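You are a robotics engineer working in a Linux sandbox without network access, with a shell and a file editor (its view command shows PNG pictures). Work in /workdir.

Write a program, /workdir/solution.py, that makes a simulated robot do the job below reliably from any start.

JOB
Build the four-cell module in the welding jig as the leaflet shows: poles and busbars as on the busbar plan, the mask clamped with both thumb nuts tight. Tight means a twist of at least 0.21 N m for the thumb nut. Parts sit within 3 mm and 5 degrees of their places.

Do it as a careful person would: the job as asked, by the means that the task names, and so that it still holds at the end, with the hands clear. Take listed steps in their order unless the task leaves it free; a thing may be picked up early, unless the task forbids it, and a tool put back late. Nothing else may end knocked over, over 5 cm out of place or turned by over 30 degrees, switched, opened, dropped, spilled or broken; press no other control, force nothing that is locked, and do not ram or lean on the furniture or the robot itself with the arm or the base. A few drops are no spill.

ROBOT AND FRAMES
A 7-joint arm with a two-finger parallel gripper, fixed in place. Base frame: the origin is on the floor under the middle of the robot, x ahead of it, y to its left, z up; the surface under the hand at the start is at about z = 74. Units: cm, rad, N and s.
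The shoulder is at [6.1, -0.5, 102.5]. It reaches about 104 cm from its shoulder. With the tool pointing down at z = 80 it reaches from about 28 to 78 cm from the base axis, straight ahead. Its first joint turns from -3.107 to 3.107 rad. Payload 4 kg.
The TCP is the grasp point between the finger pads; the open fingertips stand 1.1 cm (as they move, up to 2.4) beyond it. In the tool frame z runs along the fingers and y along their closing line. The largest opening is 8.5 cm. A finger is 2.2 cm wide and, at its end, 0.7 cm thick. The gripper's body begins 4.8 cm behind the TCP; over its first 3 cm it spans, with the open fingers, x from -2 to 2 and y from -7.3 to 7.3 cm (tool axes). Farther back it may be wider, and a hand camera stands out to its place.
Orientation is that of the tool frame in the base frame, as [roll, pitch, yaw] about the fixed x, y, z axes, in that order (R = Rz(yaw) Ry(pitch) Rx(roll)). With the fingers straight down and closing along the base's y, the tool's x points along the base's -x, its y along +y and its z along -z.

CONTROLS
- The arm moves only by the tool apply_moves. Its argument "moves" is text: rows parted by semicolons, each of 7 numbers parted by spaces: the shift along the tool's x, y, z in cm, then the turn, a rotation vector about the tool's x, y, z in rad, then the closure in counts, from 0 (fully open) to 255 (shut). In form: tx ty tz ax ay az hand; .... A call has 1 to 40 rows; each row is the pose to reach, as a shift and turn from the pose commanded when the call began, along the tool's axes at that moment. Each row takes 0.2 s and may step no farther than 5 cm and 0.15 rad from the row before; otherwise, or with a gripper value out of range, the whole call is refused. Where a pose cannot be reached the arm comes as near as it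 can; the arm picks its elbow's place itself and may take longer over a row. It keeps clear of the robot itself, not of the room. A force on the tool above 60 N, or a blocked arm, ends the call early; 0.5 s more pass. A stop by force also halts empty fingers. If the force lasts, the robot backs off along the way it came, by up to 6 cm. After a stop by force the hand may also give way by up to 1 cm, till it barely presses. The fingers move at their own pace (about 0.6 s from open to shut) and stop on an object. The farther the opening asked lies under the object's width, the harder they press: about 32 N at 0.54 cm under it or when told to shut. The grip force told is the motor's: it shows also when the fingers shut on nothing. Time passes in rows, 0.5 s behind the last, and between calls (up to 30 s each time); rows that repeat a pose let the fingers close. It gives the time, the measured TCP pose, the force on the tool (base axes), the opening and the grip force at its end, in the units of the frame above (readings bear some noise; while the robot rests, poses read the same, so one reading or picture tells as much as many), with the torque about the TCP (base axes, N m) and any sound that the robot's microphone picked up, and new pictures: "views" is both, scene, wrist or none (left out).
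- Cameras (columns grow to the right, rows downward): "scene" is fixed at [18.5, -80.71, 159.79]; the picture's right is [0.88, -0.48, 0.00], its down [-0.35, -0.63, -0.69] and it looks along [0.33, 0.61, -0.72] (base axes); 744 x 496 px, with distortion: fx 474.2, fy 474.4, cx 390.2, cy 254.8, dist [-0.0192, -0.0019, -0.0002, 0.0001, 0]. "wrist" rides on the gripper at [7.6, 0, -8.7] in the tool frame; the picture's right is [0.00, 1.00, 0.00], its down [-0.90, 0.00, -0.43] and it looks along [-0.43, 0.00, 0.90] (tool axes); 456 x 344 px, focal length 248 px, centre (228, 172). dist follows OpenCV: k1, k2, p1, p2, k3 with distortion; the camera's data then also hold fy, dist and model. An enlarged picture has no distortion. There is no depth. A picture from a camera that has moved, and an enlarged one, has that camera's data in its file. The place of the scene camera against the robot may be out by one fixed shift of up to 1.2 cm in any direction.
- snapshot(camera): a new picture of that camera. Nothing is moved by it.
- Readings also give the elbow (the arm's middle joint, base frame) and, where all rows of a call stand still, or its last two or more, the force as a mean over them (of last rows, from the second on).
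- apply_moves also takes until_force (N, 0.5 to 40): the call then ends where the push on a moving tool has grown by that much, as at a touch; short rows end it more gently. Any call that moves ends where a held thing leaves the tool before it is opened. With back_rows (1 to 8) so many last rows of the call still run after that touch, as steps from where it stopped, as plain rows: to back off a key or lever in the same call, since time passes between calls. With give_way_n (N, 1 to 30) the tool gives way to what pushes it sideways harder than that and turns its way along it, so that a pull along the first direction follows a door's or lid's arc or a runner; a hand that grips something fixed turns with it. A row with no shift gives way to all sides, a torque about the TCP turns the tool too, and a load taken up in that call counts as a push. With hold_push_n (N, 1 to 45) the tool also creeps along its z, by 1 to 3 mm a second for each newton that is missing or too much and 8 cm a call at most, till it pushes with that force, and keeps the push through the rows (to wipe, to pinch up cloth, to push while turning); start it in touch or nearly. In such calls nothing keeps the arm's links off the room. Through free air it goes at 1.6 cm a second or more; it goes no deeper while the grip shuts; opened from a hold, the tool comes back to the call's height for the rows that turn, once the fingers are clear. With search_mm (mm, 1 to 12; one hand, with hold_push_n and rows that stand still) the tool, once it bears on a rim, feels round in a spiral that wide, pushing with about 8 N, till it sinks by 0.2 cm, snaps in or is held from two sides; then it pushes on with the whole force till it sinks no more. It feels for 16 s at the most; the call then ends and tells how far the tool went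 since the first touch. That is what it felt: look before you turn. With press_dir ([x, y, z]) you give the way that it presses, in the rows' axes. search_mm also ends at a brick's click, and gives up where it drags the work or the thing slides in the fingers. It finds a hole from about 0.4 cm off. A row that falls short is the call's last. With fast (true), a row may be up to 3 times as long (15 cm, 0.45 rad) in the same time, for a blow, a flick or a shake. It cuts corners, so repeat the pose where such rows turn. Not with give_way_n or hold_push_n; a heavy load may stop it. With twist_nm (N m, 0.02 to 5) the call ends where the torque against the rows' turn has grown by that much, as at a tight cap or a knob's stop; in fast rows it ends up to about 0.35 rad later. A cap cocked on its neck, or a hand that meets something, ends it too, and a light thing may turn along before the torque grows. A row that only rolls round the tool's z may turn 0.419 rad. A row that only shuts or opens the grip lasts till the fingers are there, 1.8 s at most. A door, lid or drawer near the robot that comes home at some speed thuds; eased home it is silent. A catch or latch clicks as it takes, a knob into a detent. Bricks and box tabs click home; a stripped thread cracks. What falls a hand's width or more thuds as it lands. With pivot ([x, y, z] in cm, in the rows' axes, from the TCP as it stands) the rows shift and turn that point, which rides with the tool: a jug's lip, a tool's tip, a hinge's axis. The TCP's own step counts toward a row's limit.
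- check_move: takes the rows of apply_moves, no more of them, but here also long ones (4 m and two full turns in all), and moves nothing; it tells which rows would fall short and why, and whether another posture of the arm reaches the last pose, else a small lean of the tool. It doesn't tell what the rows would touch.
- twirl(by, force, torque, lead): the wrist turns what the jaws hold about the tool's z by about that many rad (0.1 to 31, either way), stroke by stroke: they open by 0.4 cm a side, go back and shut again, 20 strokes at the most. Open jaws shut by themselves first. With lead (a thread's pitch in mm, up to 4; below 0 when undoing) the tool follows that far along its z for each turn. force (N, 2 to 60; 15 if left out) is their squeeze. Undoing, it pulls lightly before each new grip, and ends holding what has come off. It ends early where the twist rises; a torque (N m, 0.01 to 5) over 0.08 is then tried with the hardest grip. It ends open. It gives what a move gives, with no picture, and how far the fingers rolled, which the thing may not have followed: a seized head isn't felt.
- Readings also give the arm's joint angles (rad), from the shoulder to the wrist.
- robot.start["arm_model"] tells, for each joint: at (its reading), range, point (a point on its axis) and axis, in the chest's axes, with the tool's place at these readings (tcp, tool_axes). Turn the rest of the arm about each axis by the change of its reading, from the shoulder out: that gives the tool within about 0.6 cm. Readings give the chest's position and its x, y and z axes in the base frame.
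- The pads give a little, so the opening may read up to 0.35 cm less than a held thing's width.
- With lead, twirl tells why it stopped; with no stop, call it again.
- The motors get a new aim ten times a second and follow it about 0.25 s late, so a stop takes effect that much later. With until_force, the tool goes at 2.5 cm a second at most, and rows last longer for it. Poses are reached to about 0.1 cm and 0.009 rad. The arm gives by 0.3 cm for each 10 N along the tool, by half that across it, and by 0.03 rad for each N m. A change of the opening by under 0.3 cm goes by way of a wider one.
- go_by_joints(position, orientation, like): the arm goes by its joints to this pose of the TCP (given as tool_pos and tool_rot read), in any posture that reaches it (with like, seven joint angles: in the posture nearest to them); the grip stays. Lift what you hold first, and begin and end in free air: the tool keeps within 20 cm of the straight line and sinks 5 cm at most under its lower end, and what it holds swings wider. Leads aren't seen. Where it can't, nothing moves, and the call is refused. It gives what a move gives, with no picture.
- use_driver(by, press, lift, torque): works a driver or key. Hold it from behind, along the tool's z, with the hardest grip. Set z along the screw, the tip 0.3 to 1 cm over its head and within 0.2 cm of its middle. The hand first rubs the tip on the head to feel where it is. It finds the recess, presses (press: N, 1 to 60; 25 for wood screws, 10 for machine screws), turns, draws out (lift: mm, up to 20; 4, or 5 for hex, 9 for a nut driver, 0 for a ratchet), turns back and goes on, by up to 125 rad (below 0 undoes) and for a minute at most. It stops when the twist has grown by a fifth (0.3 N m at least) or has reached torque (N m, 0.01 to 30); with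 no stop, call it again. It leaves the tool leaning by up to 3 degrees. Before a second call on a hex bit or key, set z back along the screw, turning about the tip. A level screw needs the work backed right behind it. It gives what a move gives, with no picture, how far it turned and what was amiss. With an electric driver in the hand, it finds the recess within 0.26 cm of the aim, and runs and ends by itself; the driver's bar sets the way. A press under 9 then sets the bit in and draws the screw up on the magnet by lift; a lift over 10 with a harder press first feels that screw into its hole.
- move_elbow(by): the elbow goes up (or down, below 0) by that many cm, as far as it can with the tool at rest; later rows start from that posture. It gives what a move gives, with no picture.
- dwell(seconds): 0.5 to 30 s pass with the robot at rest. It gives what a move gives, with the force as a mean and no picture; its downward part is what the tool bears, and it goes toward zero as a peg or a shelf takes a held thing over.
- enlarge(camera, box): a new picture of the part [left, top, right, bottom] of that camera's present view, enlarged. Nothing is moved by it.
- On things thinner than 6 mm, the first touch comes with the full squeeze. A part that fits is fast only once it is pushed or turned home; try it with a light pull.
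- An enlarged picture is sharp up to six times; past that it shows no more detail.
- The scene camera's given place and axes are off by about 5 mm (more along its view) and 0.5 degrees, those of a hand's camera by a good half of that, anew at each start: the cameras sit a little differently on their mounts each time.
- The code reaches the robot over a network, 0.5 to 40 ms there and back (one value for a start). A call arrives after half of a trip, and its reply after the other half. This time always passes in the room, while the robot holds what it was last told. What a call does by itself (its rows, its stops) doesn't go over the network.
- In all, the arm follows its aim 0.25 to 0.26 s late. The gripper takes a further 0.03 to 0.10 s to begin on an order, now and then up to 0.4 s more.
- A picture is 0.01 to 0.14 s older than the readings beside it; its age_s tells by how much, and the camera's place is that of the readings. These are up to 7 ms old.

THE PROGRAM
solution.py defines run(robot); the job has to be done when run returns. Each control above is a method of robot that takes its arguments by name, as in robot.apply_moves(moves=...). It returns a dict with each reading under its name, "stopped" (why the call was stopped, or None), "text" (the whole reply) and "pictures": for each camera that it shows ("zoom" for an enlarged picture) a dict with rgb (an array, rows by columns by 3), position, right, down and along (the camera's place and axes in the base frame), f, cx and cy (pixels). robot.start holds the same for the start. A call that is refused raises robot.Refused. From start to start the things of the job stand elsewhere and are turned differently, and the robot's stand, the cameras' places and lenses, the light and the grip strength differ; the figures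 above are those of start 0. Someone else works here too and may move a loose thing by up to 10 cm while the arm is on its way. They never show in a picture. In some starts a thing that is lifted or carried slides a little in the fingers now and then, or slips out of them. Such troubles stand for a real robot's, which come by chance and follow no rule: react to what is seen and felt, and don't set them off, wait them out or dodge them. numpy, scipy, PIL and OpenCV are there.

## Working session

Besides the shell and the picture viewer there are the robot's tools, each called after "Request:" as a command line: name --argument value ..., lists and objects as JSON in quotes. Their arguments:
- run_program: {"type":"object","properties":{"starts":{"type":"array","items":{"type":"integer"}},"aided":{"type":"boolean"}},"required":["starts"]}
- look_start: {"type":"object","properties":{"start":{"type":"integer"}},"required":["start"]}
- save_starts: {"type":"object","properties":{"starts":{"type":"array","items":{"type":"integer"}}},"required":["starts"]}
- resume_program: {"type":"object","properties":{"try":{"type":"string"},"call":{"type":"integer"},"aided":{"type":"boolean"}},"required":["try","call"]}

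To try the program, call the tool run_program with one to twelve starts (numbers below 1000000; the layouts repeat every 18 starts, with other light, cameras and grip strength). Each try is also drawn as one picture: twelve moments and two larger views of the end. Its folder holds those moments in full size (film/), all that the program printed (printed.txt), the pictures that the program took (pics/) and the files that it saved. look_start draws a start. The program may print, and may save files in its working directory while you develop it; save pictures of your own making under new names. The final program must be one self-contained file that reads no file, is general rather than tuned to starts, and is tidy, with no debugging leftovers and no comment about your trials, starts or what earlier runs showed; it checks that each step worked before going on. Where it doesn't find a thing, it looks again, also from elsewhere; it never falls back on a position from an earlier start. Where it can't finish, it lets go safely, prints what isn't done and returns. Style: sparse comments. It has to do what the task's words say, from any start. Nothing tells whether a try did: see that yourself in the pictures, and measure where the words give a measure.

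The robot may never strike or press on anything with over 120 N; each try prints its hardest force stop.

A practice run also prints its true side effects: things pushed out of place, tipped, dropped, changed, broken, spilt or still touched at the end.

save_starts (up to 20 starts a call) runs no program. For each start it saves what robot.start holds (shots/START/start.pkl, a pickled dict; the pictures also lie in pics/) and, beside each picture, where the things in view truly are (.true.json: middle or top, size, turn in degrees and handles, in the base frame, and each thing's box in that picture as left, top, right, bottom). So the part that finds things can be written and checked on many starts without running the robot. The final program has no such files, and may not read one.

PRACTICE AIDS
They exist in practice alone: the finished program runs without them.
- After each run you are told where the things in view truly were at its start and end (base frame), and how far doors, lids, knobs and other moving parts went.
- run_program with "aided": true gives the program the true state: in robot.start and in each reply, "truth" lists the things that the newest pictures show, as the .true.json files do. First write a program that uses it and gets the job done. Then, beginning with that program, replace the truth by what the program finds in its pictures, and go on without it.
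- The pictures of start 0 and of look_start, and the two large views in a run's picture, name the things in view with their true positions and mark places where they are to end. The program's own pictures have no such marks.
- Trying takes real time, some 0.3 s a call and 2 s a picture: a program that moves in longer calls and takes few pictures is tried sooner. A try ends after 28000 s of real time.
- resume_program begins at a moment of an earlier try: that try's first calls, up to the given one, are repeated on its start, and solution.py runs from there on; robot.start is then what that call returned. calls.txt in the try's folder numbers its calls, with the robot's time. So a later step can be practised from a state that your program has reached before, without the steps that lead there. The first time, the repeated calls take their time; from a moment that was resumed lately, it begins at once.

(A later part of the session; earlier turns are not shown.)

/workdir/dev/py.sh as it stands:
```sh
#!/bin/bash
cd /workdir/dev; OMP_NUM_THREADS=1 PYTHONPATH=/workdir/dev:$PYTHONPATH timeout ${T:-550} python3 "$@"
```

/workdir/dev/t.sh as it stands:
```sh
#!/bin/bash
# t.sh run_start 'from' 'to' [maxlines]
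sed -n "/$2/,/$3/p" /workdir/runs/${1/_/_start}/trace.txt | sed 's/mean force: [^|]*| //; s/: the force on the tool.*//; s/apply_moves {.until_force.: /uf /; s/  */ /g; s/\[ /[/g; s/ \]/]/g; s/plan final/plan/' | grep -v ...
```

```bash
cd /workdir/dev; cat h_plan.py
```

```text
# ---------------------------------------------------------------- choosing a grip

Grip = collections.namedtuple("Grip", "T width rough", defaults=[False])
Pick = collections.namedtuple("Pick", "grip opening run merit squeeze", defaults=[MAX_OPENING])

# The grip in which a part is fitted: the fingertips' height on it, the closing direction and the width.
FITTING = {CELL: (7.6, EY, 5.4), PLATE: (7.6, EY, 6.2), SEPARATOR: (7.6, EX, 0.3), COVER: (-0.15, EY, 5.4),
           MASK: (0.8, EY, 5.4), NUT: (0.3, EY, 2.72), LINK: (0.12, EY, 1.8), RED_BAR: (0.12, EY, 1.8),
           BLACK_BAR: (0.12, EY, 1.8)}
NUT_HEAD = 1.14 * EZ
MAX_LEAN, EASY_LEAN = 1.1, 1.0
# How far a part that is set down keeps from other things: by choice, and at a pinch.
MARGINS = (2.0, 0.9)


def make_grip(tip, approach, closing, width):
    return Grip(pose(tip - tip_reach(width) * approach, axes(approach, closing)), width)


@functools.cache
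def fitting_grips(shape):
    height, closing, width = FITTING[shape]
    turns = np.arange(0, 2 * PI - 0.01, PI / 12 if shape is NUT else PI)
    shifts = (0, 1.5, -1.5, 3, -3) if shape in (COVER, MASK) else (0,)
    slants = (0, 0.2, -0.2, 0.4, -0.4) if shape in (PLATE, COVER, MASK) else (0,)
    heights = (height, 0) if shape is COVER else (height,)
    grips = [make_grip(np.array([x, 0, z + 1.1 * abs(slant)]) + 1.5 * slant * EX * (shape is PLATE),
                       np.sin(slant) * EX - np.cos(slant) * EZ, rot(turn * EZ) @ closing, width)
             for turn, x, z, slant in itertools.product(turns, shifts, heights, slants)]
    if shape is SEPARATOR:
        # One that has fallen over is taken by its long edges, with the hand aslant.
        for face, side, slant, beyond in itertools.product((EX, -EX), (EY, -EY), (0.75, 0.95), (0.2, 0.8)):
            tip = 8.8 * EZ + (beyond - 1.1 * np.sin(slant)) * face
            grips.append(make_grip(tip, np.cos(slant) * face - np.sin(slant) * EZ, side, 6.2))
    return grips


@functools.cache
def turning_grips(shape):
    """Grips from all sides, for a part that has to be set down anew before it can be fitted."""
    size = shape.high - shape.low
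    if shape is NUT:
        holds = [(heading(angle), size[0], NUT_HEAD) for angle in np.arange(0, PI, PI / 12)]
        holds.append((EZ, size[2], 0.84 * EZ))
    elif shape in BUSBARS:
        holds = [(EX, size[0], 0.1 * EZ), (EY, size[1], 0.45 * EZ), (EZ, size[2], 0.55 * EZ)]
        holds += [(EY, size[1], np.array([x, 0, 0.1])) for x in (0.6, -0.6)]
    elif shape in (COVER, MASK):
        holds = [(EY, size[1], np.array([x, 0, shape.blocks[0, 2]])) for x in (0, 3, -3, 6, -6)]
    else:
        holds = [(axis, axis @ size, height * EZ) for axis in (EX, EY) for height in (8.6, 7.0, 5.5, 3.5)]
    grips = []
    for (closing, width, centre), side, beyond in itertools.product(holds, (1, -1), (1.2, 0.7, 0.2, -0.1, -0.5)):
        for angle in np.arange(0, 2 * PI - 0.01, PI / 16):
            approach = rot(angle * closing) @ (EX if closing[2] else -EZ)
            if beyond > -0.2 or np.abs(approach).max() < 0.9 and shape.radius > 5:
                grips.append(make_grip(centre + beyond * approach, approach, side * closing, width))
    if shape in BUSBARS:
        for y, slant, side in itertools.product((0, 0.5, -0.5, 0.9, -0.9), np.arange(-5, 6) * PI / 16, (1, -1)):
            tip = np.array([0, y, 0.27 + 1.1 * abs(np.sin(slant))])
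            if y * np.sign(slant) > 1.1 * abs(np.sin(slant)) - 0.75:
                grips.append(make_grip(tip, np.sin(slant) * EY - np.cos(slant) * EZ, side * EX, 0.89))
    return [grip for grip in grips if between_pads(shape, inv(grip.T), grip.width, 0.25)[0]]


@functools.cache
def skew_grips(shape):
    """Grips on two opposite edges of a part that lies flat and is too far off for the hand to stand square."""
    if shape is SEPARATOR:
        return []
    centre, half = shape.blocks[0, :3], shape.blocks[0, 3:6]
    along, through = (EX, EZ) if shape in (COVER, MASK) else (EZ, EX)
    grips = []
    for skew, slant, shift, face in itertools.product((0.12, -0.12, 0.2, -0.2, 0.27, -0.27, 0.34, -0.34),
                                                      np.arange(-3, 4) * 0.2, np.arange(-2, 3) * 0.25, (1, -1)):
        closing, inward = (rot(skew * along) @ axis for axis in (EY, face * through))
        edge = np.sign(closing) * half * (1 - along)
        upper = -edge * np.sign(face * through @ edge) @ inward
        for bite, side in itertools.product((0.9, 0.5), (1, -1)):
            width = 2 * edge @ closing - max(-2 * upper - bite, 0) * np.tan(abs(skew))
            tip = centre + shift * half * along + (upper + bite - 1.1 * abs(np.sin(slant))) * inward
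            grips.append(make_grip(tip, np.cos(slant) * inward + np.sin(slant) * along, side * closing, width))
    return grips


@functools.cache
def rough_grips(shape):
    """Grips at any angle round a small part, which turns as the fingers shut on it."""
    grips = []
    for (_, closing, approach), beyond in itertools.product(Rotation.random(2500, 0).as_matrix(), (0.9, 0.5, 0.2)):
        width = 2.9 if shape is NUT else np.ptp(shape.corners @ closing)
        grips.append(make_grip(shape.middle + beyond * approach, approach, closing, width)._replace(rough=True))
    return grips


def rests(shape):
    """The ways in which a part may be left on the table, the most useful first."""
    if shape is SEPARATOR:
        return [ON_FACE, ON_FACE.T]
    if shape in (CELL, PLATE):
        return [UPRIGHT, ON_FACE, ON_FACE.T, ON_EDGE, ON_EDGE.T]
    if shape in BUSBARS:
        # Left aslant on one end, a busbar settles flat.
        return [rot(slant * EY) for slant in (0, 0.6, -0.6, 1.0, -1.0)] + [ON_EDGE, ON_EDGE.T]
    return [UPRIGHT, INVERTED] if shape is MASK else [UPRIGHT, ON_EDGE, ON_EDGE.T]


def can_leave(shape, grip, rest, most=MAX_LEAN):
    """Whether a part in this grip can be left on the table that way up, with the hand leaning by no more than most."""
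    P, fall = pose(rotation=rest), 0.9 if shape in BUSBARS else 0.3
    return lean(P @ grip.T) < most and lowest(hand_shape(grip.width, True), P @ grip.T) > lowest(shape, P) - fall


@functools.cache
def righting_grips(shape, upness):
    """The grips in which a part can be left more nearly upright than it is."""
    better = [rest for rest in rests(shape) if rest[2, 2] > upness + 0.05]
    return [grip for grip in turning_grips(shape) if any(can_leave(shape, grip, rest, EASY_LEAN) for rest in better)]


# A mask that lies upside down is lifted by one end till it hangs, and then swings between the pads by so much.
END_GRIPS = [make_grip(np.array([x, 0, 1.82]), EZ, side, 5.4) for x in (9, -9) for side in (EY, -EY)]
HANG, SWING = 24.0, 2.3


def swung(grip, angle):
    """What an end grip becomes when the mask's far end swings away from the hand."""
    pivot = apply(grip.T, (tip_reach(grip.width) - 0.4) * EZ)
    return Grip(turned(grip.T, angle * unit(np.cross(pivot[0] * EX, grip.T[:3, 2])), pivot), grip.width)


class Planner(Mover):
    """Decides how a part is gripped and where it is carried to."""

    def __init__(self, robot):
        super().__init__(robot)
        self.failed, self.goals = [], []

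    def rated(self, body, grip):
        """The pick with this grip on the body where it is, or None."""
        T = body.T @ grip.T
        if lean(T) > MAX_LEAN or not self.arm.allows(T, 0.3) or self.room(T[None], grip.width, but=body)[0] < -0.08:
            return None
        if body.shape is not NUT and clearance(hand_shape(grip.width + 0.15, True), T, [body])[0] < 0:
            return None
        depth = tip_reach(grip.width) - lowest(body.shape, inv(grip.T))
        run = min(depth, 4.5) + 1.2
        poses = np.array([backed(T, d) for d in np.arange(0.25, run + 0.5, 0.75)])
        options = []
        for spare in (2.2, 1.5, 1.0, 0.6):
            opening = min(grip.width + spare, MAX_OPENING)
            options.append((min(self.room(poses, opening, but=body).min(), (opening - grip.width) / 2), opening))
        play, opening = max(options, key=lambda option: round(option[0], 1))
        if play < 0.05 or not self.arm.reaches(poses[-1]):
            return None
        off_centre = np.linalg.norm(apply(inv(grip.T), body.shape.middle)[:2])
        bite, skew = min(depth, 2.5), np.arccos(min(np.abs(grip.T[:3, 1]).max(), 1))
        if body.shape is NUT:
            # The round head is lost as soon as its widest line slides off the pads.
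            reserve = tip_reach(grip.width) - apply(inv(grip.T), NUT_HEAD)[2] + 0.54 * np.abs(grip.T[2, 1:3]).sum()
            bite, skew = 3 * min(reserve, 1.3) - 1.5, 0
        failures = sum(np.dot(gap(T, other), (1, 5)) < 3 for other in self.failed)
        return Pick(grip, opening, run, 2 * min(play, 0.7) + 0.5 * bite - 0.12 * off_centre - 3 * skew
                    - 0.1 * abs(self.arm.spin(T)) - lean(T) ** 2 - 0.6 * failures)

    def picks(self, body, grips):
        """The picks that these grips allow; setbacks shuffle their merits, so that another one gets tried."""
        luck = np.random.default_rng(self.setbacks).normal(size=len(grips)) * 0.12 * min(self.setbacks, 2.5)
        picks = [(self.rated(body, grip), bonus) for grip, bonus in zip(grips, luck)]
        return [pick._replace(merit=pick.merit + bonus) for pick, bonus in picks if pick is not None]

    def feasible(self, body, pick):
        T = body.T @ pick.grip.T
        return (self.way_up(backed(T, pick.run), pick.opening) is not None
                and self.way_up(T, pick.grip.width, Body(body.shape, inv(pick.grip.T)), body) is not None)

    def leads_on(self, body, P):
        """Whether the body, if it were left at P, could be gripped to be fitted or to be turned a better way up."""
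        P = self.settled(body.shape, P)
        if P[2, 2] > 0.9 or body.shape is SEPARATOR:
            grips = (grip for grip in fitting_grips(body.shape) if lean(P @ grip.T) < MAX_LEAN
                     and (not self.goals or any(self.seat_merit(seat, grip, body) is not None for seat in self.goals)))
        elif body.shape is MASK:
            grips = END_GRIPS
        else:
            grips = [grip for grip in righting_grips(body.shape, round(P[2, 2], 1)) if lean(P @ grip.T) < EASY_LEAN]
        T, body.T = body.T, P
        picks = (self.rated(body, grip) for grip in grips)
        result = any(pick is not None and self.feasible(body, pick)
                     and (grips is not END_GRIPS or self.place_to_lay(body, pick, MARGINS[1]) is not None) for pick in picks)
        body.T = T
        return result

    def free_spots(self, body, margin):
        """Bare places on the table within easy reach, the roomiest first; the smaller the margin, the more."""
        bench = self.bench
        places = bench.places(1 + margin)
        places = places[bench.inset(places) > 2 + 3 * margin]
        reach = np.linalg.norm(places - self.arm.shoulder[:2], axis=1)
        points = np.column_stack([places, np.full(len(places), bench.ground + 0.4)])
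        others = [other for other in bench.scene(body) if other is not bench.table]
        free = clearance(DOT, placed(DOT, points, UPRIGHT), others, 10)
        score = free - 0.25 * np.maximum(np.abs(reach - 51) - 7, 0) - 0.08 * np.linalg.norm(points - body.middle, axis=1)
        score -= 0.4 * np.maximum(places[:, 1] - bench.border[:, 1].max() + 22, 0)
        score[(free < 2 + margin) | (reach > 68) | (reach < 28)] = -np.inf
        spots = []
        while len(spots) < 32 / margin ** 2 and np.isfinite(score.max()):
            spots.append(points[np.argmax(score)] - 0.4 * EZ)
            score[np.linalg.norm(points - spots[-1], axis=1) < 4 * margin] = -np.inf
        return np.reshape(spots, (-1, 3))

    def resting_poses(self, body, rest, margin):
        """The poses in which the body could lie on the table that way up, the best placed first."""
        shape, bench, spots = body.shape, self.bench, self.free_spots(body, margin)
        yaws = Rotation.from_rotvec(np.arange(0, 2 * PI, PI / 8)[:, None] * EZ).as_matrix()
        poses = placed(shape, np.repeat(spots, len(yaws), 0), np.tile(yaws @ rest, (len(spots), 1, 1)))
        poses[:, 2, 3] = bench.ground - lowest(shape, pose(rotation=rest))
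        corners = shape.corners @ poses[:, :2, :3].transpose(0, 2, 1) + poses[:, None, :2, 3]
        inset = bench.inset(corners.reshape(-1, 2)).reshape(-1, 8).min(1)
        others = [other for other in bench.scene(body) if other is not bench.table]
        return poses[(inset > 1.5 * margin) & (clearance(shape, poses, others) > margin)]

    def resting_place(self, body, grip, poses, margin, dead_ends):
        """The best of these poses in which the part can be left from this grip, or None.

        Poses that lead nowhere are noted in the set dead_ends; with None for it, any pose will do.
        """
        bench, arm, held = self.bench, self.arm, Body(body.shape, inv(grip.T))
        if not len(poses):
            return None
        others = [other for other in bench.scene(body) if other is not bench.table]
        hand = hand_shape(min(grip.width + 1.5, MAX_OPENING), True)
        for distance in (0, 1.5, 3, 5):
            poses = poses[clearance(hand, poses @ backed(grip.T, distance), others, 2) > 0.75 * margin]
        options = [(2 * rank / len(poses) + 0.2 * abs(arm.spin(T)) + arm.outward(P[:3, 3]) @ (P[:3, 2] - T[:3, 2]), rank)
                   for rank, (P, T) in enumerate(zip(poses, poses @ grip.T)) if arm.allows(T, margin)]
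        for P in (poses[rank] for _, rank in sorted(options)[:60]):
            if P.tobytes() not in (dead_ends or ()) and self.way_up(shifted(P @ grip.T, 0.4 * EZ), grip.width, held, body):
                if dead_ends is None or self.leads_on(body, P):
                    return P
                dead_ends.add(P.tobytes())
        return None

    def place_to_lay(self, body, pick, margin):
        """Where the mask, hanging by one end from this grip, can be laid over to lie the right way up; or None."""
        if not self.feasible(body, pick) or not self.arm.reaches(shifted(body.T @ pick.grip.T, HANG * EZ)):
            return None
        grip = swung(pick.grip, SWING)
        poses = self.resting_poses(body, UPRIGHT, margin)
        tools = [pose(apply(P, -0.5 * grip.T[0, 3] * EX), (P @ grip.T)[:3, :3]) for P in poses]
        fine = [all(self.arm.allows(shifted(T, height * EZ), 1) for height in (HANG - 5, HANG + CRUISE)) for T in tools]
        return self.resting_place(body, grip, poses[np.array(fine, bool)], margin, set())

    def settled(self, shape, P):
        """The pose that a part takes when it is let go at P, just above the table."""
        P = levelled(P) if shape in BUSBARS and P[2, 2] > 0.4 else P
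        return shifted(P, (self.bench.ground - lowest(shape, P)) * EZ)

    def shift(self, body, picks, rest, dead_ends):
        """The best of the picks in which the body can be left that way up, and the place for it; or None."""
        ranked = sorted((lean(pose(rotation=rest) @ pick.grip.T) ** 2 - pick.merit, i) for i, pick in enumerate(picks)
                        if can_leave(body.shape, pick.grip, rest))
        options = [(cost - 0.25 * margin, i, margin) for margin in MARGINS for cost, i in ranked[:int(30 * margin)]]
        poses = functools.cache(functools.partial(self.resting_poses, body, rest))
        for _, i, margin in sorted(options):
            if self.feasible(body, picks[i]):
                place = self.resting_place(body, picks[i].grip, poses(margin), margin, dead_ends)
                if place is not None:
                    return picks[i], place
        return None

    def seat_merit(self, seat, grip, body):
        """How well a seat suits a grip: the camera sees most from the side of the jig's middle. None if not at all."""
        T = seat @ grip.T
        if not self.arm.allows(T) or lean(T) > MAX_LEAN or self.room(T[None], grip.width, but=body)[0] < -0.2:
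            return None
        toward = (self.bench.jig.T[:3, 3] - T[:3, 3]) @ T[:3, 0]
        return np.clip(0.1 * toward, -0.6, 0.6) - 2 * max(abs(self.arm.spin(T)) - 2.0, 0) - 5 * lean(T)

    def plan(self, body, seats):
        """How to take the body: the pick, and the seat or else the resting place that it is carried to."""
        self.goals = seats
        options = [(pick, seat, self.seat_merit(seat, pick.grip, body))
                   for pick in self.picks(body, fitting_grips(body.shape)) for seat in seats]
        options = [(pick.merit + merit_, pick, seat) for pick, seat, merit_ in options if merit_ is not None]
        for _, pick, seat in sorted(options, key=lambda option: -option[0])[:40]:
            if self.feasible(body, pick):
                return pick, seat, True
        if body.shape is MASK and body.T[2, 2] < -0.99 and lowest(MASK, body.T) < self.bench.ground + 0.4:
            for margin, pick in itertools.product(MARGINS, self.picks(body, END_GRIPS)):
                place = self.place_to_lay(body, pick, margin)
                if place is not None:
                    return pick._replace(squeeze=0.25), place, False
        # Failing a direct way, it is left any better way up, or moved to a bare place just as it lies.
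        better = [rest for rest in rests(body.shape) if rest[2, 2] > body.T[2, 2] + 0.3]
        for grips in (turning_grips, rough_grips if body.shape in SMALL else skew_grips):
            picks = self.picks(body, grips(body.shape))
            for ways, choosy in ((rests(body.shape), True), (better, False), ([body.T[:3, :3]], True)):
                for rest in ways:
                    found = self.shift(body, picks, rest, set() if choosy else None)
                    if found:
                        return *found, False
        raise Trouble("the %s cannot be gripped where it is" % body.shape.name, body.middle)

    def grippable(self, body, seats):
        try:
            return bool(self.plan(body, seats))
        except Trouble:
            return False
```

```bash
cd /workdir; ls runs/030_start141; cat runs/030_start141/printed.txt | head; cd dev; W=190 ./t.sh 030_141 ' fix ' 'STEP 2 ' 150 | grep -v -E "confirm|plan |uf " | cut -c1-150 | awk 'NR<6 || NR>24' | head -110
```

```text
calls.txt
film
film.png
pics
printed.txt
solution.py
trace.pkl
trace.txt
Setback: the end plate does not go in.
Setback: the cell is no longer where it was.
The module is built and both thumb nuts are tight.
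 108.1 #57 fix [-0.35 0.24 -0.25] r[0.3 0. 0.] ground 73.95179079877693
 108.1 #57 table [50. 0. 73.95] r[0. 0. 0.] 0.00
 108.1 #57 jig [56. -11.08 75.15] r[-0. 0. 0.1] 0.74
 108.1 #57 tray [52.51 -41.6 74.75] r[-0. 0. 0.1] 0.86
 108.1 #57 rack [53.5 18.87 74.75] r[0. 0. 0.1] 0.64
 108.1 #57 link busbar [48.53 -34.09 75.75] r[-0. -0. -90.3] 0.58
 108.1 #57 STEP 0 end plate [-0.534, 0.777, 0.592, 1.192, -0.419, 1.288, -1.1]
 108.1 #57 take end plate[39.83 22.98 74.] r[0. 0. 18.4] 
 134.4 #68 hover 
 134.4 #68 low route 2.6 6 2 top 103
 140.2 #71 hold [0.03 0. 9.73] pitch -0.4 0.71 jig [0.02 7.14 7.71] up [-0.15 0.45] yaw -89.7 w 6.25 F [-0.1 0. -1.2]
 140.2 #71 insert 
 142.8 #74 hold [0.04 0. 9.72] pitch -0.4 0.73 jig [-0.09 7.17 4.89] up [-0.11 0.5] yaw -89.7 w 6.25 F [-0.2 -0.3 -1.]
 145.2 #75 lowered to 4.23
 146.3 #77 hold [0.04 0. 9.72] pitch -0.4 0.73 jig [0.05 7.08 4.21] up [-0.18 0.49] yaw -89.7 w 6.25 F [-0.7 0.6 0.]
 147.4 #78 give way False
 149.9 #82 hold [0.04 0. 9.72] pitch -0.4 0.73 jig [-0. 7.17 4.62] up [0.08 -0.17] yaw -89.7 w 6.25 F [0.1 -0.7 -1.1]
 152.8 #84 lowered to 4.12
 153.9 #86 hold [0.04 0. 9.72] pitch -0.4 0.74 jig [-0.18 7.14 4.13] up [0.37 -0.29] yaw -90.2 w 6.25 F [-2.6 1.1 1.6]
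 155.9 #88 give way True
 158.4 #90 lowered to 4.13
 159.4 #92 hold [0.04 0. 9.72] pitch -0.4 0.74 jig [-0.17 7.24 4.1] up [0.13 -0.23] yaw -90.2 w 6.25 F [-0.9 0.8 0.2]
 160.5 #93 give way False
 163.0 #97 hold [0.04 0. 9.72] pitch -0.3 0.74 jig [-0.02 7.28 4.56] up [0.12 -0.25] yaw -89.7 w 6.25 F [0.7 -0.5 -2.6]
 166.0 #99 lowered to 3.97
 167.0 #101 hold [0.03 0. 9.72] pitch -0.3 0.74 jig [0.05 7.36 3.98] up [-0.36 -0.18] yaw -89.7 w 6.25 F [-0.4 2.9 0.9]
 169.1 #103 give way True
 174.1 #106 lowered to -0.24
 177.8 #108 left at [0.03 7.52 -0.24] r[0.4 0.1 -89.6]
 184.5 #113 inspect end plate [-0.14 0. -0.09] r[-0.2 0.3 0.1] 0.84 ev 86 views 2
 184.5 #113 STEP 1 end plate [-0.216, 0.511, -0.103, 1.356, 0.056, 1.281, 0.681]
 184.5 #113 take end plate[71.36 -6.79 74.] r[-0. -0. 78.2] 
 198.9 #124 hover 
 198.9 #124 low route 2.5 3 2 top 102
 203.1 #127 hold [-0.54 -0. 9.58] pitch 3.2 0.71 jig [-0.04 -8.01 8.01] up [0.21 3.27] yaw 90.0 w 6.23 F [0. 0.1 -1.2]
 203.1 #127 insert 
 205.7 #130 hold [-0.54 -0.01 9.59] pitch 3.1 0.74 jig [-0.01 -7.29 4.82] up [0.12 0.03] yaw 90.0 w 6.23 F [-0.2 -0.3 -0.7]
 208.3 #131 lowered to 4.16
 209.3 #133 hold [-0.55 -0.01 9.59] pitch 3.2 0.71 jig [0.04 -7.25 4.17] up [-0.01 0.06] yaw 90.1 w 6.23 F [-0.3 0. -0.7]
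 210.4 #134 give way False
 213.2 #138 hold [-0.55 -0.01 9.59] pitch 3.2 0.75 jig [0.04 -7.27 4.68] up [0.05 0.1] yaw 90.1 w 6.23 F [-0.1 -0.3 -2.1]
 216.1 #140 lowered to 4.12
 217.1 #142 hold [-0.5 -0.01 9.59] pitch 2.8 0.72 jig [0.06 -7.2 4.15] up [-0.11 -0.49] yaw 90.2 w 6.23 F [-1.4 -1. 0.2]
 218.2 #143 give way False
 220.7 #147 hold [-0.5 -0.01 9.59] pitch 2.8 0.72 jig [0.09 -7.31 4.6] up [0.09 -0.03] yaw 90.2 w 6.23 F [-0.5 0.7 -1.1]
 222.6 #150 hold [-0.5 -0.01 9.6] pitch 2.7 0.75 jig [0.04 -7.19 4.56] up [0.08 -0.05] yaw 90.2 w 6.23 F [-0.7 0. -1.8]
 226.0 #153 lowered to 4.13
 227.1 #155 hold [-0.47 -0.01 9.6] pitch 2.4 0.74 jig [-0.07 -7.16 4.13] up [0.17 -0.01] yaw 89.8 w 6.23 F [-1.8 0.9 0.7]
 229.1 #157 give way True
 231.8 #159 lowered to 4.14
 232.9 #161 hold [-0.45 -0.01 9.6] pitch 2.3 0.75 jig [-0.1 -7.1 4.13] up [0.15 -0.07] yaw 89.7 w 6.23 F [-1.1 -0.2 0.8]
 234.0 #162 give way False
 236.5 #166 hold [-0.46 -0.01 9.6] pitch 2.3 0.75 jig [0.06 -7.36 4.66] up [-0.05 -0.05] yaw 90.2 w 6.23 F [-0.1 -0.4 -0.9]
 239.4 #168 lowered to 4.08
 240.5 #170 hold [-0.4 -0.01 9.59] pitch 1.9 0.72 jig [-0.06 -7.41 4.12] up [0.31 -0.47] yaw 90.3 w 6.22 F [-2.4 -1.2 1.1]
 242.5 #172 give way True
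 245.1 #174 lowered to 4.07
 246.1 #176 hold [-0.34 -0.01 9.6] pitch 1.3 0.74 jig [-0.14 -7.34 4.05] up [0.04 -1.34] yaw 90.3 w 6.22 F [-0.7 0.5 0.1]
 247.2 #177 give way False
 249.7 #181 hold [-0.34 -0.01 9.6] pitch 1.3 0.77 jig [0.26 -7.36 4.53] up [-0.27 0.52] yaw 90.3 w 6.22 F [-0.7 -0.1 -0.7]
 251.6 #184 hold [-0.34 -0.01 9.6] pitch 1.3 0.76 jig [0.25 -7.36 4.58] up [-0.26 0.55] yaw 89.8 w 6.22 F [-0.4 0.5 -0.8]
 255.3 #187 lowered to 4.13
 256.4 #189 hold [-0.31 -0.01 9.61] pitch 1.0 0.75 jig [0.11 -7.18 4.11] up [-0.25 -0.24] yaw 89.8 w 6.22 F [-0.2 -0.2 -0.3]
 257.5 #190 give way False
 260.0 #194 hold [-0.31 -0.01 9.6] pitch 1.1 0.75 jig [-0.18 -7.38 4.53] up [0.13 0.32] yaw 90.3 w 6.22 F [-0.4 0.6 -1.3]
 261.8 #197 hold [-0.3 -0.01 9.61] pitch 1.0 0.73 jig [-0.17 -7.37 4.54] up [0.13 0.21] yaw 90.3 w 6.22 F [-0.1 0.4 -1.4]
 265.7 #200 lowered to 4.06
 266.7 #202 hold [-0.26 -0.01 9.59] pitch 0.6 0.76 jig [-0.12 -7.17 4.08] up [0.36 -0.64] yaw 90.4 w 6.22 F [-0.5 0. -0.1]
 267.8 #203 give way False
 270.3 #207 hold [-0.26 -0.01 9.59] pitch 0.6 0.76 jig [0.07 -7.04 4.5] up [-0.33 0.19] yaw 89.9 w 6.22 F [0. -0.4 -1.1]
 273.2 #209 lowered to 4.08
 274.2 #211 hold [-0.15 -0.01 9.59] pitch -0.4 0.77 jig [-0.07 -7.04 4.09] up [0.07 -0.7] yaw 89.9 w 6.22 F [-2.4 -1.2 1.1]
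 276.3 #213 give way True
 278.9 #215 lowered to 4.02
 280.0 #217 hold [-0.06 -0.01 9.59] pitch -1.3 0.72 jig [-0.12 -6.9 4.04] up [-0.29 -1.56] yaw 90.0 w 6.22 F [0.3 -0.7 0.4]
 281.1 #218 give way False
 283.6 #222 hold [-0.07 -0.01 9.58] pitch -1.2 0.71 jig [0.06 -7.46 4.64] up [-0.52 0.29] yaw 90.0 w 6.22 F [0.6 0.8 -1.5]
 286.7 #224 lowered to 4.01
 287.8 #226 hold [0.04 -0.01 9.58] pitch -2.3 0.75 jig [-0.01 -7.45 4.03] up [-0.41 -0.75] yaw 90.0 w 6.22 F [0.4 -0.4 0.9]
 288.9 #227 give way False
 290.5 #229 TROUBLE insert the end plate does not go in
 290.5 #229 recover 
 290.5 #229 put_aside
 290.5 #229 set_down 
 296.6 #232 hold [1. -0. 9.29] pitch -6.6 0.81 jig [16.47 -6.45 3.08] up [-4.22 0.11] yaw -0.0 w 6.22 F [-0.7 -0.3 -1.6]
 304.8 #236 left at [15.67 -6.34 -1.33] r[0.1 -0.2 -0.3]
 304.8 #236 look_again 
 325.1 #253 STEP 1 end plate [0.11, 0.295, 0.648, 1.885, -0.319, 0.752, -1.848]
 325.1 #253 take end plate[71.71 -17.52 73.95] r[0. -0. 0.5] 
 341.8 #263 hover 
 341.8 #263 low route 2.5 3 2 top 102
 347.8 #266 hold [0.14 -0. 9.46] pitch 0.4 0.78 jig [0.03 -7.06 8.03] up [0.1 0.53] yaw 89.9 w 6.2 F [-0.2 0.1 -0.2]
 347.8 #266 insert 
 350.4 #269 hold [0.11 -0. 9.47] pitch 0.5 0.80 jig [0.11 -7.34 4.91] up [-0.05 0.22] yaw 89.9 w 6.2 F [-0.1 0.2 -1.3]
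 352.3 #272 hold [0.11 -0. 9.46] pitch 0.5 0.80 jig [-0. -7.3 4.85] up [-0.05 0.21] yaw 89.9 w 6.2 F [0.1 0.4 -1.2]
```

```bash
cd /workdir/dev; sed -n 60,150p d_shapes.py; cat v.py; grep -n "^def " tools.py
```

```text
        s.paint(CREAM, [-3, k * 8.96, WALL_TOP], [3, k * 8.96, WALL_TOP], EZ, 1)
        s.line([k * 3.97, -9.43, WALL_TOP], [k * 3.97, 9.43, WALL_TOP], EZ, k * EX, 0.1)
        s.line([-3.97, k * 9.43, WALL_TOP], [3.97, k * 9.43, WALL_TOP], EZ, k * EY, 0.1)
        s.line([-3.17, k * 8.49, WALL_TOP], [3.17, k * 8.49, WALL_TOP], EZ, -k * EY, 0.1)
        for m in (1, -1):
            s.line([k * 3.97, m * 9.43, 0], [k * 3.97, m * 9.43, WALL_TOP], k * EX, m * EY, 0.1)
            s.line([k * 3.17, m * 5.95, WALL_TOP], [k * 3.17, m * 8.49, WALL_TOP], EZ, -k * EX, 0.1)
            for near, far in ((0.22, 2.86), (3.3, 5.95)):
                s.block([k * 2.77, m * near, 0], [k * 3.17, m * far, WALL_TOP])
                s.line([k * 2.77, m * near, WALL_TOP], [k * 2.77, m * far, WALL_TOP], EZ, -k * EX, 0.08)
                s.line([k * 2.77, m * near, 0], [k * 2.77, m * near, WALL_TOP], -k * EX, -m * EY, 0.06, 0.5)
                s.line([k * 2.77, m * far, 0], [k * 2.77, m * far, WALL_TOP], -k * EX, m * EY, 0.06, 0.5)
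        s.rod(0, k * POST_SEATS[0], 0, 12.5, 0.88, 0.7)
        s.rod(0, k * POST_SEATS[0], 12.5, STUD_TOP, 0.375)
    return s.done()


def rack_shape():
    s = Shape("rack", 1.0)
    s.box([-10.98, -11.48, -0.8], [10.98, 11.48, 0], 0.15, bottom=False)
    s.paint(METAL, [-10.5, -11, 0], [10.5, 11, 0], EZ, 2.5)
    pockets = [(-6, y, 1.42) for y in (-7.5, -2.5, 2.5, 7.5)] + [(6, y, 1.27) for y in (3.5, 8.5)]
    for x, y, half in pockets + [(6, y, 0.2) for y in (-1.3, -5.1, -8.9)]:
        for k in (1, -1):
            s.box([x - 2.38, y + k * half, 0], [x + 2.38, y + k * (half + 0.5), RIB_TOP], 0.05, 0.2, bottom=False)
    return s.done()


PEDESTALS = ((-4, 7.5), (-4, 0), (-4, -7.5), (-9, 7.5), (-9, 0))


def tray_shape():
    s = Shape("tray", 1.0)
    s.box([-13.48, -12.48, -0.8], [13.48, 12.48, 0], 0.15, bottom=False)
    s.paint(METAL, [-13, -12, 0], [13, 12, 0], EZ, 2.5)
    for x, y in PEDESTALS:
        s.block([x - 0.7, y - 1.8, 0], [x + 0.7, y + 1.8, 1.0])
    for y in (5, -5):
        s.block([-0.2, y - 0.8, 0], [4.2, y + 0.8, 1.0])
    return s.done()


def sign_shape(name, width, height):
    """A board that leans back by 30 degrees: x runs up its face from the lower edge, z out of it."""
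    s = Shape(name, 1.2)
    y = width / 2
    s.block([0, -y, -8], [height, y, 0])
    s.line([0, -y, 0], [0, y, 0], EZ, -EX)
    s.paint(WHITE, [0.6, -y, 0], [0.6, y, 0], EZ, 3)
    s.paint(GREEN, [-1.2, -y, 1.2], [-1.2, y, 1.2], EZ, 3)
    for k in (1, -1):
        s.line([0, k * y, 0], [height, k * y, 0], EZ, k * EY)
        s.paint(WHITE, [0, k * (y - 0.6), 0], [height, k * (y - 0.6), 0], EZ, 2)
        s.paint(GREEN, [-1, k * (y + 1.2), 0], [7, k * (y + 1.2), 0], EZ, 0.8)
    return s.done()


def upright_shape(name, thickness, width, height, colour, radius):
    s = Shape(name)
    x, y = thickness / 2, width / 2
    s.box([-x, -y, 0], [x, y, height], radius)
    for k in (1, -1):
        s.paint(colour, [k * x, 0.2 - y, 0.2], [k * x, y - 0.2, height - 0.2], k * EX, 1.8)
        if thickness > 1:
            s.paint(colour, [0.2 - x, k * y, 0.2], [x - 0.2, k * y, 6.6], k * EY, 1.1)
            s.rod(0, k * POLE_ROW, height, BOSS_TOP, 0.54, 0.5, 0.5)
            s.rod(0, k * POLE_ROW, BOSS_TOP, PIN_TOP, 0.25, 0.5, 0)
    return s


def cell_shape():
    s = upright_shape("cell", 2.7, 5.4, STACK_TOP, BLUE, 0.17)
    s.line([-1.23, 0.48, STACK_TOP], [1.23, 0.48, STACK_TOP], EZ)
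    s.paint(BLUE, [-1.1, -2.5, 0], [1.1, 2.5, 0], -EZ, 1.3)
    for k in (1, -1):
        s.paint(RED, [k * 0.9, 0.6, STACK_TOP], [k * 0.9, 2.5, STACK_TOP], EZ)
        s.paint(RED, [k * 0.7, 2.7, 7], [k * 0.7, 2.7, 10.4], EY, 1.1)
    return s.done()


def plate_shape():
    s = upright_shape("end plate", 2.4, 6.2, STACK_TOP, BLACK, 0.12)
    s.paint(BLACK, [-1, -2.9, 0], [1, 2.9, 0], -EZ, 1.3)
    s.paint(BLACK, [-1, -0.8, STACK_TOP], [1, 0.8, STACK_TOP], EZ, 0.9)
    for k, normal in itertools.product((1, -1), (EZ, EX, -EX)):
        s.paint(BRASS, [0, k * POLE_ROW - 0.3, 11.35], [0, k * POLE_ROW + 0.3, 11.35], normal, 0.3)
    return s.done()


def separator_shape():
    s = upright_shape("separator", 0.3, 6.2, 9.8, CREAM, 0.03)
import sys; sys.path.insert(0,'/workdir/dev')
from tools import *
a=sys.argv[1:]; sc=1.2; cols=3; plain=False; ims=[]
for x in a:
    if x.startswith('s='): sc=float(x[2:])
    elif x.startswith('c='): cols=int(x[2:])
    elif x=='p': plain=not plain
    elif '_' in x: run=x.replace('_','_start')
    else: ims.append(over(run,int(x),sc,plain))
show(ims,min(cols,len(ims)))
9:def load(f,tag=None):
11:def ortho(v,c,w,h,res=0.03,u=-EY,up=EX,grid=1.0):
22:def show(ims,cols=3,f='/tmp/a.png',sc=1):
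28:def draw(v,bodies,scene=(),sc=2,crop=None):
38:def fit_dims(make,P,free,body,views,scene=(),reaches=(0.4,0.25,0.15,0.1,0.1),slack=LEVEL,others=(),calibrate=False):
71:def world(k):
78:def around(vs,p,r=9,n=6,px=200):
85:def mkbody(t):
87:def mkbench(s):
93:def trace(run):
96:def tv(run,n):
101:def over(run,n,sc=1.3,plain=False):
104:def topmap(B,extra=(),sc=4.2):
117:def mk(run,n):
122:def P_(T): return "%s r%s" % (T[:3, 3].round(2), np.round(np.degrees(rotvec(T[:3, :3])), 1))
```

```bash
cd /workdir/dev; grep -n "PLATE_SEATS\s*=\|PLATE_SEATS," d_shapes.py; sed -n 45,60p d_shapes.py; ./py.sh v.py 030_141 s=1.5 c=2 74 138 p 74 138
```

```text
7:PLATE_SEATS = (7.22, -7.22)
    s = Shape("jig", 0.5)
    s.box([-6.7, -13.4, -1.2], [5.0, 13.4, 0], 0.05, 0.5, bottom=False)
    s.paint(METAL, [-6, 10, 0], [4.5, 13, 0], EZ, 1.5)
    s.paint(METAL, [-6, -13, 0], [4.5, -10, 0], EZ, 1.5)
    s.paint(METAL, [-1.5, -7, 0], [1.5, 7, 0], EZ, 1.5)
    for x in (-6.34, -4.39):
        s.line([x, -6.16, 0], [x, 6.16, 0], EZ, weight=0.5)
    for y in (-6.16, 6.16):
        s.line([-6.34, y, 0], [-4.39, y, 0], EZ, weight=0.5)
    for k, y in enumerate(CELL_SEATS):
        s.paint(BLACK if k % 2 else RED, [-6.1, y - 1.3, 0], [-4.6, y + 1.3, 0], EZ)
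    for k in (1, -1):
        s.block([k * 3.17, -9.43, 0], [k * 3.97, 9.43, WALL_TOP])
        s.block([-3.17, k * 8.49, 0], [3.17, k * 9.43, WALL_TOP])
        s.paint(CREAM, [k * 3.5, -9, WALL_TOP], [k * 3.5, 9, WALL_TOP], EZ, 1)
        s.paint(CREAM, [-3, k * 8.96, WALL_TOP], [3, k * 8.96, WALL_TOP], EZ, 1)
```

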